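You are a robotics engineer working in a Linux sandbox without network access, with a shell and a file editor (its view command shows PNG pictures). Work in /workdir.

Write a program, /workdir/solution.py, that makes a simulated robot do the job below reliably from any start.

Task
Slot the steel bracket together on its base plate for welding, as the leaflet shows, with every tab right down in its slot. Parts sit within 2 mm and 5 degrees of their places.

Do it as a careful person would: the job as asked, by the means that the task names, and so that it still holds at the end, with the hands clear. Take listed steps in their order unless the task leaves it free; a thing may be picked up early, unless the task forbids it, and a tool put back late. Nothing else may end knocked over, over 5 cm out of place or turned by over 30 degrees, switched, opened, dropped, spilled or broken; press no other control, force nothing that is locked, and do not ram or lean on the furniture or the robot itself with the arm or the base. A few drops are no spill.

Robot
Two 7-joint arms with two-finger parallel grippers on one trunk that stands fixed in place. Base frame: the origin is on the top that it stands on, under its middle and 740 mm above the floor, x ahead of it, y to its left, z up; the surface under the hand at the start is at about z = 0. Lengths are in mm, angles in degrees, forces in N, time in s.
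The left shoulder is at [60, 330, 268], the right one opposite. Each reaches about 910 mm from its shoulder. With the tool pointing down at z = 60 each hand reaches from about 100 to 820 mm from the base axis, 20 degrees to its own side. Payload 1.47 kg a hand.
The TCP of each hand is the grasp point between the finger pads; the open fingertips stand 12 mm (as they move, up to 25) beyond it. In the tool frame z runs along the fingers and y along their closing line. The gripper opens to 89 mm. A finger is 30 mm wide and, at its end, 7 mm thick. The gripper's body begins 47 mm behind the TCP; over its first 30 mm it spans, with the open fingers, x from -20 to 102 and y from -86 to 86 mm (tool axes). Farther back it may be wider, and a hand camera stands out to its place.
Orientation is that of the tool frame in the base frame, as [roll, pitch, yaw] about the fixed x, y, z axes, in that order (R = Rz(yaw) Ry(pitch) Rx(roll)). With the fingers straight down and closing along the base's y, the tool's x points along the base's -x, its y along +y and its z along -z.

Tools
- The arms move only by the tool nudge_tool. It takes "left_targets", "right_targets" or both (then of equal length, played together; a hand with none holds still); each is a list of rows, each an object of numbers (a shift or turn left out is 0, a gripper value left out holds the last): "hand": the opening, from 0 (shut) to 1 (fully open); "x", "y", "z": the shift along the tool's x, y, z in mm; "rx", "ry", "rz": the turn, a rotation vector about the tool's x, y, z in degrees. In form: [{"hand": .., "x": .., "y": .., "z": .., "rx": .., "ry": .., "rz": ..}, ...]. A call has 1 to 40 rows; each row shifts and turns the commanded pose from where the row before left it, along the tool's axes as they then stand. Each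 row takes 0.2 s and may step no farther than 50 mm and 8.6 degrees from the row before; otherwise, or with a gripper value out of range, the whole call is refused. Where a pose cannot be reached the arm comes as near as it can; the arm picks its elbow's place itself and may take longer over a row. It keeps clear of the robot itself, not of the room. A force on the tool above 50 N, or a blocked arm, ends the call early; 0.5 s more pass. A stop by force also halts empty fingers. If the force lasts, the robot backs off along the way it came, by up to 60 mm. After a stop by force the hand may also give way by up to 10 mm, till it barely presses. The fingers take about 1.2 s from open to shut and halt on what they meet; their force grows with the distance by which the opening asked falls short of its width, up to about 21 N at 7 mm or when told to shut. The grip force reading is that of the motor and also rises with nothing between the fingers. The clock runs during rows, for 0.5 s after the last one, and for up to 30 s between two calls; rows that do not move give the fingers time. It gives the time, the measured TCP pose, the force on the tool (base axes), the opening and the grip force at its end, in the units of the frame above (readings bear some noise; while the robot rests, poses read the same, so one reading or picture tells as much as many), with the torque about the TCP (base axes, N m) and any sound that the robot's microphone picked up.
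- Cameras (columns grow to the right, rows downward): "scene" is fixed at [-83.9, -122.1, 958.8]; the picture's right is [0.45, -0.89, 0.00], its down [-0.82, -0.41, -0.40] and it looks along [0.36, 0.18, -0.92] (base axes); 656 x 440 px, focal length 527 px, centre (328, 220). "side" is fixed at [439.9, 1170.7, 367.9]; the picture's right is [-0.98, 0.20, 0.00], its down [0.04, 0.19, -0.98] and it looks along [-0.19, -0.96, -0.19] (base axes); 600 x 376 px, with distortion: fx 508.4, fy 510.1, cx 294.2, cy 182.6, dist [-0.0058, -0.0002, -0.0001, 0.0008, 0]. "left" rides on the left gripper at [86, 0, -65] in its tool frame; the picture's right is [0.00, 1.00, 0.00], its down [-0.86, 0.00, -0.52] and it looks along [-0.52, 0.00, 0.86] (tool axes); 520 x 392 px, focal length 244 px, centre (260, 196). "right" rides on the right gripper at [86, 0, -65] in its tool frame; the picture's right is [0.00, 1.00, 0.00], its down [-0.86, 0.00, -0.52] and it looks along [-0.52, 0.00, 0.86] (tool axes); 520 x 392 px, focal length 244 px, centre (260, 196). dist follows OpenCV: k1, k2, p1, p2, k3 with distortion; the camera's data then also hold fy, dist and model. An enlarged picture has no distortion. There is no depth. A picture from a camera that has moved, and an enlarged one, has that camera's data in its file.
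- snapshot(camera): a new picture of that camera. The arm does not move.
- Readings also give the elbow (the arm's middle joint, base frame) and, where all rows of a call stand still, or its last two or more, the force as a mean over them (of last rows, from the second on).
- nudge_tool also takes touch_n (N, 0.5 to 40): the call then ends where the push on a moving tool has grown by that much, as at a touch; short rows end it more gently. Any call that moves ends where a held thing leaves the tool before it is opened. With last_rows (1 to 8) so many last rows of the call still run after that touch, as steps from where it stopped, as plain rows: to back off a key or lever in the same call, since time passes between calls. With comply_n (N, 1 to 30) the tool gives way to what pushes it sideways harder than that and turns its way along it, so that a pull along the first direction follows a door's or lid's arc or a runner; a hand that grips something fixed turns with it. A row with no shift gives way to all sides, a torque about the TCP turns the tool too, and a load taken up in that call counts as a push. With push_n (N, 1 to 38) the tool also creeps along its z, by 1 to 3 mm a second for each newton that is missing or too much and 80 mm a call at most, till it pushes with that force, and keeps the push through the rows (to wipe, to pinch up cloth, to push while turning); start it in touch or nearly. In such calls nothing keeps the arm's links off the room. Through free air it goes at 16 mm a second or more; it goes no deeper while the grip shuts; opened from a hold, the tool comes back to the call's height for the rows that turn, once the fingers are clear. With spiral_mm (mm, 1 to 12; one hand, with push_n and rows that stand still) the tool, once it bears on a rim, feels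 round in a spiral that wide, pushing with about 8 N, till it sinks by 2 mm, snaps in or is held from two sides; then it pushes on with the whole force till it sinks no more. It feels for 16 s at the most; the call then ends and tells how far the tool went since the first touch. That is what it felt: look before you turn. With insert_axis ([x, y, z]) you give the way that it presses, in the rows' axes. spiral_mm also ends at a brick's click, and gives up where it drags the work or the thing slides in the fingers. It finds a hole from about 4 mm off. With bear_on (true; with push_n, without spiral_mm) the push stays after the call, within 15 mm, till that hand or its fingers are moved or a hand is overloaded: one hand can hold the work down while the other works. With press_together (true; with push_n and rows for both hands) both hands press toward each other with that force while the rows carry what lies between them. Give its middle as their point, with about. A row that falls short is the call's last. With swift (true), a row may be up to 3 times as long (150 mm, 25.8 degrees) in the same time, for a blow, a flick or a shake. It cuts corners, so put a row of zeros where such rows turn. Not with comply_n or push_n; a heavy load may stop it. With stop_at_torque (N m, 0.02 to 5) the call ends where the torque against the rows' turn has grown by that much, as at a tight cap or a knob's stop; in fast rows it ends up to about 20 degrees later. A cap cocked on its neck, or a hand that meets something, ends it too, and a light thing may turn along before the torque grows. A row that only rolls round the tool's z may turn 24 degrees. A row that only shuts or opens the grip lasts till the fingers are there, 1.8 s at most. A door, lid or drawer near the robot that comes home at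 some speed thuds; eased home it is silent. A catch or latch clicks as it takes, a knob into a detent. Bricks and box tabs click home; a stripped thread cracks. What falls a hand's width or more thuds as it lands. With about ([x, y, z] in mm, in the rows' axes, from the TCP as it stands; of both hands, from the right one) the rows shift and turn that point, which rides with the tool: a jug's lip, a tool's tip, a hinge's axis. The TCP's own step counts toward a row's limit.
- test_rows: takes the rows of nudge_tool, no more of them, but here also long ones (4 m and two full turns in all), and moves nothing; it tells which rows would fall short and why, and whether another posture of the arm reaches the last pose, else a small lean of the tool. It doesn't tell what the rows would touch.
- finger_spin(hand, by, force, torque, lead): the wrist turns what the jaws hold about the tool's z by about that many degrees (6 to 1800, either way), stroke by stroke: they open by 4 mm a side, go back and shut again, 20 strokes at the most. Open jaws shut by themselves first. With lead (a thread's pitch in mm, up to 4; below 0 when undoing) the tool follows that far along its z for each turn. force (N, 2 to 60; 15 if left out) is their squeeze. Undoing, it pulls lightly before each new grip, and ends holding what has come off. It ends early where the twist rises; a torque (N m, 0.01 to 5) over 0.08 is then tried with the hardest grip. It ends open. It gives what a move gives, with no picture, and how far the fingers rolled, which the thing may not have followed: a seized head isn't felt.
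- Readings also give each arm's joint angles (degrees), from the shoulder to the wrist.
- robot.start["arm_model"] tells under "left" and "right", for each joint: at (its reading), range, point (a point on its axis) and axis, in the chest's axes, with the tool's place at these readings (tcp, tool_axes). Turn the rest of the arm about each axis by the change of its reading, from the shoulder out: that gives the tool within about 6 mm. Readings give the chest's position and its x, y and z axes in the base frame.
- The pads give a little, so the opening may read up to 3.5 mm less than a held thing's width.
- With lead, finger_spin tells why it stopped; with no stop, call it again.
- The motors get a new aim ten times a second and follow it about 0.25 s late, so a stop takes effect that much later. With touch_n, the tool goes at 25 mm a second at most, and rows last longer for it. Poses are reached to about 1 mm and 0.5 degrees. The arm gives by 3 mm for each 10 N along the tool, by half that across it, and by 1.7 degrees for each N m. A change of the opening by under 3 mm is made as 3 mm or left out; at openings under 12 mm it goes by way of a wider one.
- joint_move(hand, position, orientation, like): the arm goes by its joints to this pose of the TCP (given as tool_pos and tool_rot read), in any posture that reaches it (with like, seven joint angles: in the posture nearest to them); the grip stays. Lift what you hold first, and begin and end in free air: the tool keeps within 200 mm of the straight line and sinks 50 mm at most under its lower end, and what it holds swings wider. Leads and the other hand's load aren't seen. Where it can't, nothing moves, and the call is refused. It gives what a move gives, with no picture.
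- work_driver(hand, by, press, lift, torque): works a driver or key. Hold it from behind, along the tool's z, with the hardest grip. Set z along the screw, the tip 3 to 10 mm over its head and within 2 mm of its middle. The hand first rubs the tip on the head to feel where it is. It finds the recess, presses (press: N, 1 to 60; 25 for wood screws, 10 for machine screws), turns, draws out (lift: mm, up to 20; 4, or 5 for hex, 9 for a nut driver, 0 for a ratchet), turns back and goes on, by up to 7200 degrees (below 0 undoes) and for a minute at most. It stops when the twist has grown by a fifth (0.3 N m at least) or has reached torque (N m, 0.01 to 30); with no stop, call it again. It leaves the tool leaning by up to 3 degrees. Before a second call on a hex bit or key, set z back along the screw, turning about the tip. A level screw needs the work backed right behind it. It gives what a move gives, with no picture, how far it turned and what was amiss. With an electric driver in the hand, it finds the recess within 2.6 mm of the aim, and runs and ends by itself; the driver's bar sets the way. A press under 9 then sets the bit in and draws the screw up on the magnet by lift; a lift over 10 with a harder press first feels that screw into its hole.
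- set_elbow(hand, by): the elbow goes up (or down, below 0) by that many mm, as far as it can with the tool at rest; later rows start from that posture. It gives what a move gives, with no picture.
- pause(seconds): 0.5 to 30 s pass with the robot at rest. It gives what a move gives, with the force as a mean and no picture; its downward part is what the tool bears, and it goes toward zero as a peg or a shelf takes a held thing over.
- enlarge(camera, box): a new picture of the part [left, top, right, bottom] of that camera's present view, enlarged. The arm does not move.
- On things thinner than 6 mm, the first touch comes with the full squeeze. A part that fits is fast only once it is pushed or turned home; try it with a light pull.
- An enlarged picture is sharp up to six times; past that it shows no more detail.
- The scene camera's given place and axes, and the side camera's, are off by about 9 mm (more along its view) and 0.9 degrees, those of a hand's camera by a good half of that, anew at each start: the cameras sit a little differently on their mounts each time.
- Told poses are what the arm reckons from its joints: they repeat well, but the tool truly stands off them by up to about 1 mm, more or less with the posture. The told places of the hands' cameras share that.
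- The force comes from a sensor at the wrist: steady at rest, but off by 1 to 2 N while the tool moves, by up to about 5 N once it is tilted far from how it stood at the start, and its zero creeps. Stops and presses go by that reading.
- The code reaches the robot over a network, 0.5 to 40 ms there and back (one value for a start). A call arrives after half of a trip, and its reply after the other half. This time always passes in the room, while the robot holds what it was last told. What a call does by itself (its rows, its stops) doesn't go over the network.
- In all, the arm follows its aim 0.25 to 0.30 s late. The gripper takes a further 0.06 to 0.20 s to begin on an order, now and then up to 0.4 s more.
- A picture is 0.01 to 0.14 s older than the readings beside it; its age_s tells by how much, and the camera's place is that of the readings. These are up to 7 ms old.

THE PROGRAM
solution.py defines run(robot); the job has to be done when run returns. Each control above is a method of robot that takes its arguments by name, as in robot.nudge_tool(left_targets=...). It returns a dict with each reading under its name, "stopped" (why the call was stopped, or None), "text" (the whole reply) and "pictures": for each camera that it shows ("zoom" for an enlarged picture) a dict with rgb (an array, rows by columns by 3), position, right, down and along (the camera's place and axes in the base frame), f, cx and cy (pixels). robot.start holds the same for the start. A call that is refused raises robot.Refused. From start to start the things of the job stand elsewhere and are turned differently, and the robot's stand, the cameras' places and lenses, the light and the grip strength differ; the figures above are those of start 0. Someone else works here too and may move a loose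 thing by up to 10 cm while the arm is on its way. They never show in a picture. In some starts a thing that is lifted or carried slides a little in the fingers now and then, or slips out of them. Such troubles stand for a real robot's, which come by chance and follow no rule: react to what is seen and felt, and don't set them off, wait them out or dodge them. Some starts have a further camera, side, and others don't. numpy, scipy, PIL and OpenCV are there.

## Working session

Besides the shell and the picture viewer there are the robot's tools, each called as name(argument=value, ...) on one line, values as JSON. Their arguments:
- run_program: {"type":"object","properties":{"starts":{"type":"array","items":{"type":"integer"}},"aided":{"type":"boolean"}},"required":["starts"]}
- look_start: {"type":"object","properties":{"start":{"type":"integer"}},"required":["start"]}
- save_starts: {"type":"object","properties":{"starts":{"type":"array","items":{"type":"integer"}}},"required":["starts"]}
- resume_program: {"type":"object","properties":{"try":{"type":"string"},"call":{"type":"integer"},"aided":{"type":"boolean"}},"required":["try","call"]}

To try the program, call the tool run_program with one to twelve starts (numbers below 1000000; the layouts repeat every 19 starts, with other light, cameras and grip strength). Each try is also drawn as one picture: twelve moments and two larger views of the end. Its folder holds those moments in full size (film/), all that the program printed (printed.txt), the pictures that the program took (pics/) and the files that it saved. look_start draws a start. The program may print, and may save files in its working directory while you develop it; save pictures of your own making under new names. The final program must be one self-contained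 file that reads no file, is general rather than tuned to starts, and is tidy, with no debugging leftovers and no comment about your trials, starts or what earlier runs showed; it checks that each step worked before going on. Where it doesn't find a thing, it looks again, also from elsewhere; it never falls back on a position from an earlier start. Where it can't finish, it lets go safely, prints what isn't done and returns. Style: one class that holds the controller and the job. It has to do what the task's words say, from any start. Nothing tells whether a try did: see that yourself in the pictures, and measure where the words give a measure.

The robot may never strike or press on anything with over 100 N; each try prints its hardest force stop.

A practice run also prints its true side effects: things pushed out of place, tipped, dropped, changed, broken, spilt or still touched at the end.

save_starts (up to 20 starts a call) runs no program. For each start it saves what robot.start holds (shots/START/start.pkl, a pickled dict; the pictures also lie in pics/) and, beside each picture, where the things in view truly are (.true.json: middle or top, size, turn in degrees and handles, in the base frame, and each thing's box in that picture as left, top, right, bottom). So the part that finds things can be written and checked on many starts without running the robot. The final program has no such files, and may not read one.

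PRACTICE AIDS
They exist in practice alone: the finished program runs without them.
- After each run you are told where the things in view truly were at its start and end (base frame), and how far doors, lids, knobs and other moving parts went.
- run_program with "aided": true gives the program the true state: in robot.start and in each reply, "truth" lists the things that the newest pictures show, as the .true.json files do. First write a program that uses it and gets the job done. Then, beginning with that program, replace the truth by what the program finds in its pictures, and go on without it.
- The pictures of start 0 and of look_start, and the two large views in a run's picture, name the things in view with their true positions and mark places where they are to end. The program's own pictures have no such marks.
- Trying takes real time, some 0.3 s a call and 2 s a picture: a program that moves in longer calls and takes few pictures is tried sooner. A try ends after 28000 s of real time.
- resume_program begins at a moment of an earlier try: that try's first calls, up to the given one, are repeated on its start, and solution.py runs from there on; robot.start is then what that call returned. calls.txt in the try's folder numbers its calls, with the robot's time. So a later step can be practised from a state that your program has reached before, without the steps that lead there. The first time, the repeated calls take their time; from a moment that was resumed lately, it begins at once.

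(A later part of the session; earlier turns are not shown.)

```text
{'stopped': None, 'text': 'every row is in reach', 'every row is in reach': '', 'truth': [{'name': 'slotted base plate', 'centre': [260.0, 79.0, 5.0], 'size': [190.0, 130.0, 10.0], 'yaw': -56.0, 'tilt': 0, 'foot_top_z': [0.0, 10.0]}, {'name': 'long web', 'centre': [260.0, 215.0, 40.0], 'size': [140.0, 6.0, 69.0], 'yaw': 0.0, 'tilt': 0, 'foot_top_z': [6.0, 75.0]}, {'name': 'cross rib', 'centre': [260.0, 265.0, 44.0], 'size': [100.0, 6.0, 76.0], 'yaw': 0.0, 'tilt': 0, 'foot_top_z': [6.0, 83.0]}, {'name': 'end plate', 'centre': [260.0, 315.0, 29.0], 'size': [64.0, 6.0, 45.0], 'yaw': 0.0, 'tilt': 0, 'foot_top_z': [6.0, 51.0]}, {'name': 'cross rib', 'centre': [260.0, -115.0, 44.0], 'size': [100.0, 6.0, 76.0], 'yaw': 0.0, 'tilt': 0, 'foot_top_z': [6.0, 83.0]}, {'name': 'end plate', 'centre': [260.0, -165.0, 29.0], 'size': [64.0, 6.0, 45.0], 'yaw': 0.0, 'tilt': 0, 'foot_top_z': [6.0, 51.0]}, {'name': 'top plate', 'centre': [300.0, -250.0, 16.0], 'size': [92.0, 56.0, 8.0], 'yaw': 0.0, 'tilt': 0, 'foot_top_z': [12.0, 20.0]}, {'name': 'round boss', 'centre': [136.0, -180.0, 15.0], 'size': [32.0, 32.0, 29.0], 'yaw': -166.0, 'tilt': 0, 'foot_top_z': [0.0, 29.0]}, {'name': 'parts bin', 'centre': [600.0, -420.0, 35.0], 'size': [200.0, 140.0, 70.0], 'yaw': -87.0, 'tilt': 0, 'foot_top_z': [0.0, 70.0]}, {'name': 'parts bin', 'centre': [600.0, 520.0, 35.0], 'size': [200.0, 140.0, 70.0], 'yaw': -93.0, 'tilt': 0, 'foot_top_z': [0.0, 70.0]}, {'name': 'leaflet', 'centre': [533.0, 9.0, 133.0], 'size': [420.0, 193.0, 265.0], 'yaw': -89.0, 'tilt': 0, 'foot_top_z': [0.0, 265.0]}], 'pictures': {}}

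start 14: the program ran to its end; ended at 15 s after 20 calls; force stops 0; side effects: none; picture: runs/007_start14/film.png
truly, at the start (base frame, mm): slotted base plate middle [224.0, 46.0, 5.0], turned 66.0 degrees; long web middle [260.0, 215.0, 40.0], turned 0.0 degrees; cross rib middle [260.0, 265.0, 44.0], turned 0.0 degrees; end plate middle [260.0, 315.0, 29.0], turned 0.0 degrees; cross rib middle [260.0, -115.0, 44.0], turned 0.0 degrees; end plate middle [260.0, -165.0, 29.0], turned 0.0 degrees; top plate middle [300.0, -250.0, 16.0], turned 0.0 degrees; round boss middle [420.0, -303.0, 15.0], turned 11.0 degrees; leaflet middle [520.0, 34.0, 133.0], turned -100.0 degrees; parts bin middle [600.0, -420.0, 35.0], turned -87.0 degrees; arc screen middle [780.0, 50.0, 194.0], turned 0.0 degrees
truly, at the end (base frame, mm): slotted base plate middle [224.0, 46.0, 5.0], turned 66.0 degrees; long web middle [260.0, 215.0, 40.0], turned 0.0 degrees; cross rib middle [260.0, 265.0, 44.0], turned 0.0 degrees; end plate middle [260.0, 315.0, 29.0], turned 0.0 degrees; cross rib middle [260.0, -115.0, 44.0], turned 0.0 degrees; end plate middle [260.0, -165.0, 29.0], turned 0.0 degrees; top plate middle [300.0, -250.0, 16.0], turned 0.0 degrees; round boss middle [420.0, -303.0, 15.0], turned 11.0 degrees; parts bin middle [600.0, -420.0, 35.0], turned -87.0 degrees; leaflet middle [520.0, 34.0, 133.0], turned -100.0 degrees; parts bin middle [600.0, 520.0, 35.0], turned -93.0 degrees
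100.0, 6.0, 76.0], 'yaw': 0.0, 'tilt': 0, 'foot_top_z': [6.0, 83.0]}, {'name': 'end plate', 'centre': [260.0, -165.0, 29.0], 'size': [64.0, 6.0, 45.0], 'yaw': 0.0, 'tilt': 0, 'foot_top_z': [6.0, 51.0]}, {'name': 'top plate', 'centre': [300.0, -250.0, 16.0], 'size': [92.0, 56.0, 8.0], 'yaw': 0.0, 'tilt': 0, 'foot_top_z': [12.0, 20.0]}, {'name': 'round boss', 'centre': [420.0, -303.0, 15.0], 'size': [32.0, 32.0, 29.0], 'yaw': 11.0, 'tilt': 0, 'foot_top_z': [0.0, 29.0]}, {'name': 'parts bin', 'centre': [600.0, -420.0, 35.0], 'size': [200.0, 140.0, 70.0], 'yaw': -87.0, 'tilt': 0, 'foot_top_z': [0.0, 70.0]}, {'name': 'leaflet', 'centre': [520.0, 34.0, 133.0], 'size': [420.0, 193.0, 265.0], 'yaw': -100.0, 'tilt': 0, 'foot_top_z': [0.0, 265.0]}, {'name': 'parts bin', 'centre': [600.0, 520.0, 35.0], 'size': [200.0, 140.0, 70.0], 'yaw': -93.0, 'tilt': 0, 'foot_top_z': [0.0, 70.0]}], 'pictures': {}}
{'stopped': None, 'text': 'every row is in reach', 'every row is in reach': '', 'truth': [{'name': 'slotted base plate', 'centre': [224.0, 46.0, 5.0], 'size': [190.0, 130.0, 10.0], 'yaw': 66.0, 'tilt': 0, 'foot_top_z': [0.0, 10.0]}, {'name': 'long web', 'centre': [260.0, 215.0, 40.0], 'size': [140.0, 6.0, 69.0], 'yaw': 0.0, 'tilt': 0, 'foot_top_z': [6.0, 75.0]}, {'name': 'cross rib', 'centre': [260.0, 265.0, 44.0], 'size': [100.0, 6.0, 76.0], 'yaw': 0.0, 'tilt': 0, 'foot_top_z': [6.0, 83.0]}, {'name': 'end plate', 'centre': [260.0, 315.0, 29.0], 'size': [64.0, 6.0, 45.0], 'yaw': 0.0, 'tilt': 0, 'foot_top_z': [6.0, 51.0]}, {'name': 'cross rib', 'centre': [260.0, -115.0, 44.0], 'size': [100.0, 6.0, 76.0], 'yaw': 0.0, 'tilt': 0, 'foot_top_z': [6.0, 83.0]}, {'name': 'end plate', 'centre': [260.0, -165.0, 29.0], 'size': [64.0, 6.0, 45.0], 'yaw': 0.0, 'tilt': 0, 'foot_top_z': [6.0, 51.0]}, {'name':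 'top plate', 'centre': [300.0, -250.0, 16.0], 'size': [92.0, 56.0, 8.0], 'yaw': 0.0, 'tilt': 0, 'foot_top_z': [12.0, 20.0]}, {'name': 'round boss', 'centre': [420.0, -303.0, 15.0], 'size': [32.0, 32.0, 29.0], 'yaw': 11.0, 'tilt': 0, 'foot_top_z': [0.0, 29.0]}, {'name': 'parts bin', 'centre': [600.0, -420.0, 35.0], 'size': [200.0, 140.0, 70.0], 'yaw': -87.0, 'tilt': 0, 'foot_top_z': [0.0, 70.0]}, {'name': 'leaflet', 'centre': [520.0, 34.0, 133.0], 'size': [420.0, 193.0, 265.0], 'yaw': -100.0, 'tilt': 0, 'foot_top_z': [0.0, 265.0]}, {'name': 'parts bin', 'centre': [600.0, 520.0, 35.0], 'size': [200.0, 140.0, 70.0], 'yaw': -93.0, 'tilt': 0, 'foot_top_z': [0.0, 70.0]}], 'pictures': {}}

start 15: the program ran to its end; ended at 18 s after 20 calls; force stops 0; side effects: none; picture: runs/007_start15/film.png
truly, at the start (base frame, mm): slotted base plate middle [250.0, 88.0, 5.0], turned -33.0 degrees; long web middle [260.0, 215.0, 40.0], turned 0.0 degrees; cross rib middle [260.0, 265.0, 44.0], turned 0.0 degrees; end plate middle [260.0, 315.0, 29.0], turned 0.0 degrees; cross rib middle [260.0, -115.0, 44.0], turned 0.0 degrees; end plate middle [260.0, -165.0, 29.0], turned 0.0 degrees; top plate middle [300.0, -250.0, 16.0], turned 0.0 degrees; round boss middle [218.0, -203.0, 15.0], turned 96.0 degrees; leaflet middle [521.0, 95.0, 133.0], turned -97.0 degrees; arc screen middle [780.0, 50.0, 194.0], turned 0.0 degrees; parts bin middle [600.0, -420.0, 35.0], turned -87.0 degrees; parts bin middle [600.0, 520.0, 35.0], turned -93.0 degrees
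truly, at the end (base frame, mm): slotted base plate middle [250.0, 88.0, 5.0], turned -33.0 degrees; long web middle [260.0, 215.0, 40.0], turned 0.0 degrees; cross rib middle [260.0, 265.0, 44.0], turned 0.0 degrees; end plate middle [260.0, 315.0, 29.0], turned 0.0 degrees; cross rib middle [260.0, -115.0, 44.0], turned 0.0 degrees; end plate middle [260.0, -165.0, 29.0], turned 0.0 degrees; top plate middle [300.0, -250.0, 16.0], turned 0.0 degrees; round boss middle [218.0, -203.0, 15.0], turned 96.0 degrees; leaflet middle [521.0, 95.0, 133.0], turned -97.0 degrees; parts bin middle [600.0, -420.0, 35.0], turned -87.0 degrees; parts bin middle [600.0, 520.0, 35.0], turned -93.0 degrees
[100.0, 6.0, 76.0], 'yaw': 0.0, 'tilt': 0, 'foot_top_z': [6.0, 83.0]}, {'name': 'end plate', 'centre': [260.0, -165.0, 29.0], 'size': [64.0, 6.0, 45.0], 'yaw': 0.0, 'tilt': 0, 'foot_top_z': [6.0, 51.0]}, {'name': 'top plate', 'centre': [300.0, -250.0, 16.0], 'size': [92.0, 56.0, 8.0], 'yaw': 0.0, 'tilt': 0, 'foot_top_z': [12.0, 20.0]}, {'name': 'round boss', 'centre': [218.0, -203.0, 15.0], 'size': [32.0, 32.0, 29.0], 'yaw': 96.0, 'tilt': 0, 'foot_top_z': [0.0, 29.0]}, {'name': 'leaflet', 'centre': [521.0, 95.0, 133.0], 'size': [420.0, 193.0, 265.0], 'yaw': -97.0, 'tilt': 0, 'foot_top_z': [0.0, 265.0]}, {'name': 'parts bin', 'centre': [600.0, -420.0, 35.0], 'size': [200.0, 140.0, 70.0], 'yaw': -87.0, 'tilt': 0, 'foot_top_z': [0.0, 70.0]}, {'name': 'parts bin', 'centre': [600.0, 520.0, 35.0], 'size': [200.0, 140.0, 70.0], 'yaw': -93.0, 'tilt': 0, 'foot_top_z': [0.0, 70.0]}], 'pictures': {}}
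{'stopped': None, 'text': 'every row is in reach', 'every row is in reach': '', 'truth': [{'name': 'slotted base plate', 'centre': [250.0, 88.0, 5.0], 'size': [190.0, 130.0, 10.0], 'yaw': -33.0, 'tilt': 0, 'foot_top_z': [0.0, 10.0]}, {'name': 'long web', 'centre': [260.0, 215.0, 40.0], 'size': [140.0, 6.0, 69.0], 'yaw': 0.0, 'tilt': 0, 'foot_top_z': [6.0, 75.0]}, {'name': 'cross rib', 'centre': [260.0, 265.0, 44.0], 'size': [100.0, 6.0, 76.0], 'yaw': 0.0, 'tilt': 0, 'foot_top_z': [6.0, 83.0]}, {'name': 'end plate', 'centre': [260.0, 315.0, 29.0], 'size': [64.0, 6.0, 45.0], 'yaw': 0.0, 'tilt': 0, 'foot_top_z': [6.0, 51.0]}, {'name': 'cross rib', 'centre': [260.0, -115.0, 44.0], 'size': [100.0, 6.0, 76.0], 'yaw': 0.0, 'tilt': 0, 'foot_top_z': [6.0, 83.0]}, {'name': 'end plate', 'centre': [260.0, -165.0, 29.0], 'size': [64.0, 6.0, 45.0], 'yaw': 0.0, 'tilt': 0, 'foot_top_z': [6.0, 51.0]}, {'name': 'top plate', 'centre': [300.0, -250.0, 16.0], 'size': [92.0, 56.0, 8.0], 'yaw': 0.0, 'tilt': 0, 'foot_top_z': [12.0, 20.0]}, {'name': 'round boss', 'centre': [218.0, -203.0, 15.0], 'size': [32.0, 32.0, 29.0], 'yaw': 96.0, 'tilt': 0, 'foot_top_z': [0.0, 29.0]}, {'name': 'leaflet', 'centre': [521.0, 95.0, 133.0], 'size': [420.0, 193.0, 265.0], 'yaw': -97.0, 'tilt': 0, 'foot_top_z': [0.0, 265.0]}, {'name': 'parts bin', 'centre': [600.0, -420.0, 35.0], 'size': [200.0, 140.0, 70.0], 'yaw': -87.0, 'tilt': 0, 'foot_top_z': [0.0, 70.0]}, {'name': 'parts bin', 'centre': [600.0, 520.0, 35.0], 'size': [200.0, 140.0, 70.0], 'yaw': -93.0, 'tilt': 0, 'foot_top_z': [0.0, 70.0]}], 'pictures': {}}

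start 18: the program ran to its end; ended at 17 s after 20 calls; force stops 0; side effects: none; picture: runs/007_start18/film.png
truly, at the start (base frame, mm): slotted base plate middle [224.0, 32.0, 5.0], turned 148.0 degrees; long web middle [260.0, 215.0, 40.0], turned 0.0 degrees; cross rib middle [260.0, 265.0, 44.0], turned 0.0 degrees; end plate middle [260.0, 315.0, 29.0], turned 0.0 degrees; cross rib middle [260.0, -115.0, 44.0], turned 0.0 degrees; end plate middle [260.0, -165.0, 29.0], turned 0.0 degrees; top plate middle [300.0, -250.0, 16.0], turned 0.0 degrees; round boss middle [434.0, -122.0, 15.0], turned 9.0 degrees; leaflet middle [514.0, 134.0, 133.0], turned -93.0 degrees; arc screen middle [780.0, 50.0, 194.0], turned 0.0 degrees
truly, at the end (base frame, mm): slotted base plate middle [224.0, 32.0, 5.0], turned 148.0 degrees; long web middle [260.0, 215.0, 40.0], turned 0.0 degrees; cross rib middle [260.0, 265.0, 44.0], turned 0.0 degrees; end plate middle [260.0, 315.0, 29.0], turned 0.0 degrees; cross rib middle [260.0, -115.0, 44.0], turned 0.0 degrees; end plate middle [260.0, -165.0, 29.0], turned 0.0 degrees; top plate middle [300.0, -250.0, 16.0], turned 0.0 degrees; round boss middle [434.0, -122.0, 15.0], turned 9.0 degrees; leaflet middle [514.0, 134.0, 133.0], turned -93.0 degrees; parts bin middle [600.0, -420.0, 35.0], turned -87.0 degrees; parts bin middle [600.0, 520.0, 35.0], turned -93.0 degrees
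[100.0, 6.0, 76.0], 'yaw': 0.0, 'tilt': 0, 'foot_top_z': [6.0, 83.0]}, {'name': 'end plate', 'centre': [260.0, -165.0, 29.0], 'size': [64.0, 6.0, 45.0], 'yaw': 0.0, 'tilt': 0, 'foot_top_z': [6.0, 51.0]}, {'name': 'top plate', 'centre': [300.0, -250.0, 16.0], 'size': [92.0, 56.0, 8.0], 'yaw': 0.0, 'tilt': 0, 'foot_top_z': [12.0, 20.0]}, {'name': 'round boss', 'centre': [434.0, -122.0, 15.0], 'size': [32.0, 32.0, 29.0], 'yaw': 9.0, 'tilt': 0, 'foot_top_z': [0.0, 29.0]}, {'name': 'leaflet', 'centre': [514.0, 134.0, 133.0], 'size': [420.0, 193.0, 265.0], 'yaw': -93.0, 'tilt': 0, 'foot_top_z': [0.0, 265.0]}, {'name': 'parts bin', 'centre': [600.0, -420.0, 35.0], 'size': [200.0, 140.0, 70.0], 'yaw': -87.0, 'tilt': 0, 'foot_top_z': [0.0, 70.0]}, {'name': 'parts bin', 'centre': [600.0, 520.0, 35.0], 'size': [200.0, 140.0, 70.0], 'yaw': -93.0, 'tilt': 0, 'foot_top_z': [0.0, 70.0]}], 'pictures': {}}
{'stopped': None, 'text': 'every row is in reach', 'every row is in reach': '', 'truth': [{'name': 'slotted base plate', 'centre': [224.0, 32.0, 5.0], 'size': [190.0, 130.0, 10.0], 'yaw': 148.0, 'tilt': 0, 'foot_top_z': [0.0, 10.0]}, {'name': 'long web', 'centre': [260.0, 215.0, 40.0], 'size': [140.0, 6.0, 69.0], 'yaw': 0.0, 'tilt': 0, 'foot_top_z': [6.0, 75.0]}, {'name': 'cross rib', 'centre': [260.0, 265.0, 44.0], 'size': [100.0, 6.0, 76.0], 'yaw': 0.0, 'tilt': 0, 'foot_top_z': [6.0, 83.0]}, {'name': 'end plate', 'centre': [260.0, 315.0, 29.0], 'size': [64.0, 6.0, 45.0], 'yaw': 0.0, 'tilt': 0, 'foot_top_z': [6.0, 51.0]}, {'name': 'cross rib', 'centre': [260.0, -115.0, 44.0], 'size': [100.0, 6.0, 76.0], 'yaw': 0.0, 'tilt': 0, 'foot_top_z': [6.0, 83.0]}, {'name': 'end plate', 'centre': [260.0, -165.0, 29.0], 'size': [64.0, 6.0, 45.0], 'yaw': 0.0, 'tilt': 0, 'foot_top_z': [6.0, 51.0]},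 {'name': 'top plate', 'centre': [300.0, -250.0, 16.0], 'size': [92.0, 56.0, 8.0], 'yaw': 0.0, 'tilt': 0, 'foot_top_z': [12.0, 20.0]}, {'name': 'round boss', 'centre': [434.0, -122.0, 15.0], 'size': [32.0, 32.0, 29.0], 'yaw': 9.0, 'tilt': 0, 'foot_top_z': [0.0, 29.0]}, {'name': 'leaflet', 'centre': [514.0, 134.0, 133.0], 'size': [420.0, 193.0, 265.0], 'yaw': -93.0, 'tilt': 0, 'foot_top_z': [0.0, 265.0]}, {'name': 'parts bin', 'centre': [600.0, -420.0, 35.0], 'size': [200.0, 140.0, 70.0], 'yaw': -87.0, 'tilt': 0, 'foot_top_z': [0.0, 70.0]}, {'name': 'parts bin', 'centre': [600.0, 520.0, 35.0], 'size': [200.0, 140.0, 70.0], 'yaw': -93.0, 'tilt': 0, 'foot_top_z': [0.0, 70.0]}], 'pictures': {}}
```

```bash
cd /workdir; for s in 0 4; do cut -c1-330 runs/007_start$s/printed.txt | sed "s/'truth'.*//" | grep -v '^left\|^right'; done; python3 - <<'EOF'
import pickle,cv2,numpy as np
rows=[]
for s in (4,13,15):
    out,tr=pickle.load(open(f'/workdir/runs/007_start{s}/survey.pkl','rb'))
    rows.append(np.hstack([out[i][1]['rgb'] for i in (2,3,1,0)]))
im=np.vstack(rows)
cv2.imwrite('/workdir/pics/a.png',cv2.resize(im,None,fx=.75,fy=.75,interpolation=cv2.INTER_AREA)[:,:,::-1])
EOF
```

```text
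[57.6, -33.0, -43.0, 136.3, -11.9, 93.0, -154.1]
[70.3, -13.8, -34.8, 127.1, 7.1, 84.4, -144.3]
[71.2, -41.8, -52.3, 135.8, -18.6, 96.1, -144.6]
[91.4, -19.0, -53.0, 126.8, 1.2, 84.0, -137.8]
{'stopped': None, 'text': 'left hand would fall short: row 1 (row 1: joint 2, 4 at its end (1 is at the shoulder); short by 5.0 mm and 0.0 degrees; another posture of the arm reaches the last pose)', 'left hand would fall short': 'row 1 (row 1: joint 2, 4 at its end (1 is at the shoulder); short by 5.0 mm and 0.0 degrees; anothe
{'stopped': None, 'text': 'every row is in reach', 'every row is in reach': '', 
{'stopped': None, 'text': 'every row is in reach', 'every row is in reach': '', 
{'stopped': None, 'text': 'every row is in reach', 'every row is in reach': '', 
{'stopped': None, 'text': 'right hand would fall short: row 1 (row 1: joint 2, 4 at its end (1 is at the shoulder); short by 7.0 mm and 0.0 degrees; another posture of the arm reaches the last pose)', 'right hand would fall short': 'row 1 (row 1: joint 2, 4 at its end (1 is at the shoulder); short by 7.0 mm and 0.0 degrees; anot
{'stopped': None, 'text': 'every row is in reach', 'every row is in reach': '', 
{'stopped': None, 'text': 'every row is in reach', 'every row is in reach': '', 
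{'stopped': None, 'text': 'every row is in reach', 'every row is in reach': '', 
[30.4, -24.9, -20.7, 137.0, -3.1, 91.1, -166.1]
[41.2, -11.2, -7.9, 126.8, 11.9, 85.4, -149.6]
[74.4, -45.0, -54.2, 135.8, -20.5, 97.1, -141.6]
[97.0, -22.2, -57.5, 127.0, -1.4, 83.8, -134.9]
{'stopped': None, 'text': 'left hand would fall short: row 1 (row 1: joint 2, 4 at its end (1 is at the shoulder); short by 7.0 mm and 0.0 degrees; another posture of the arm reaches the last pose)', 'left hand would fall short': 'row 1 (row 1: joint 2, 4 at its end (1 is at the shoulder); short by 7.0 mm and 0.0 degrees; anothe
{'stopped': None, 'text': 'every row is in reach', 'every row is in reach': '', 
{'stopped': None, 'text': 'every row is in reach', 'every row is in reach': '', 
{'stopped': None, 'text': 'every row is in reach', 'every row is in reach': '', 
{'stopped': None, 'text': 'right hand would fall short: row 1 (row 1: joint 2, 4 at its end (1 is at the shoulder); short by 7.0 mm and 0.0 degrees; another posture of the arm reaches the last pose)', 'right hand would fall short': 'row 1 (row 1: joint 2, 4 at its end (1 is at the shoulder); short by 7.0 mm and 0.0 degrees; anot
{'stopped': None, 'text': 'every row is in reach', 'every row is in reach': '', 
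{'stopped': None, 'text': 'every row is in reach', 'every row is in reach': '', 
{'stopped': None, 'text': 'every row is in reach', 'every row is in reach': '', 
```

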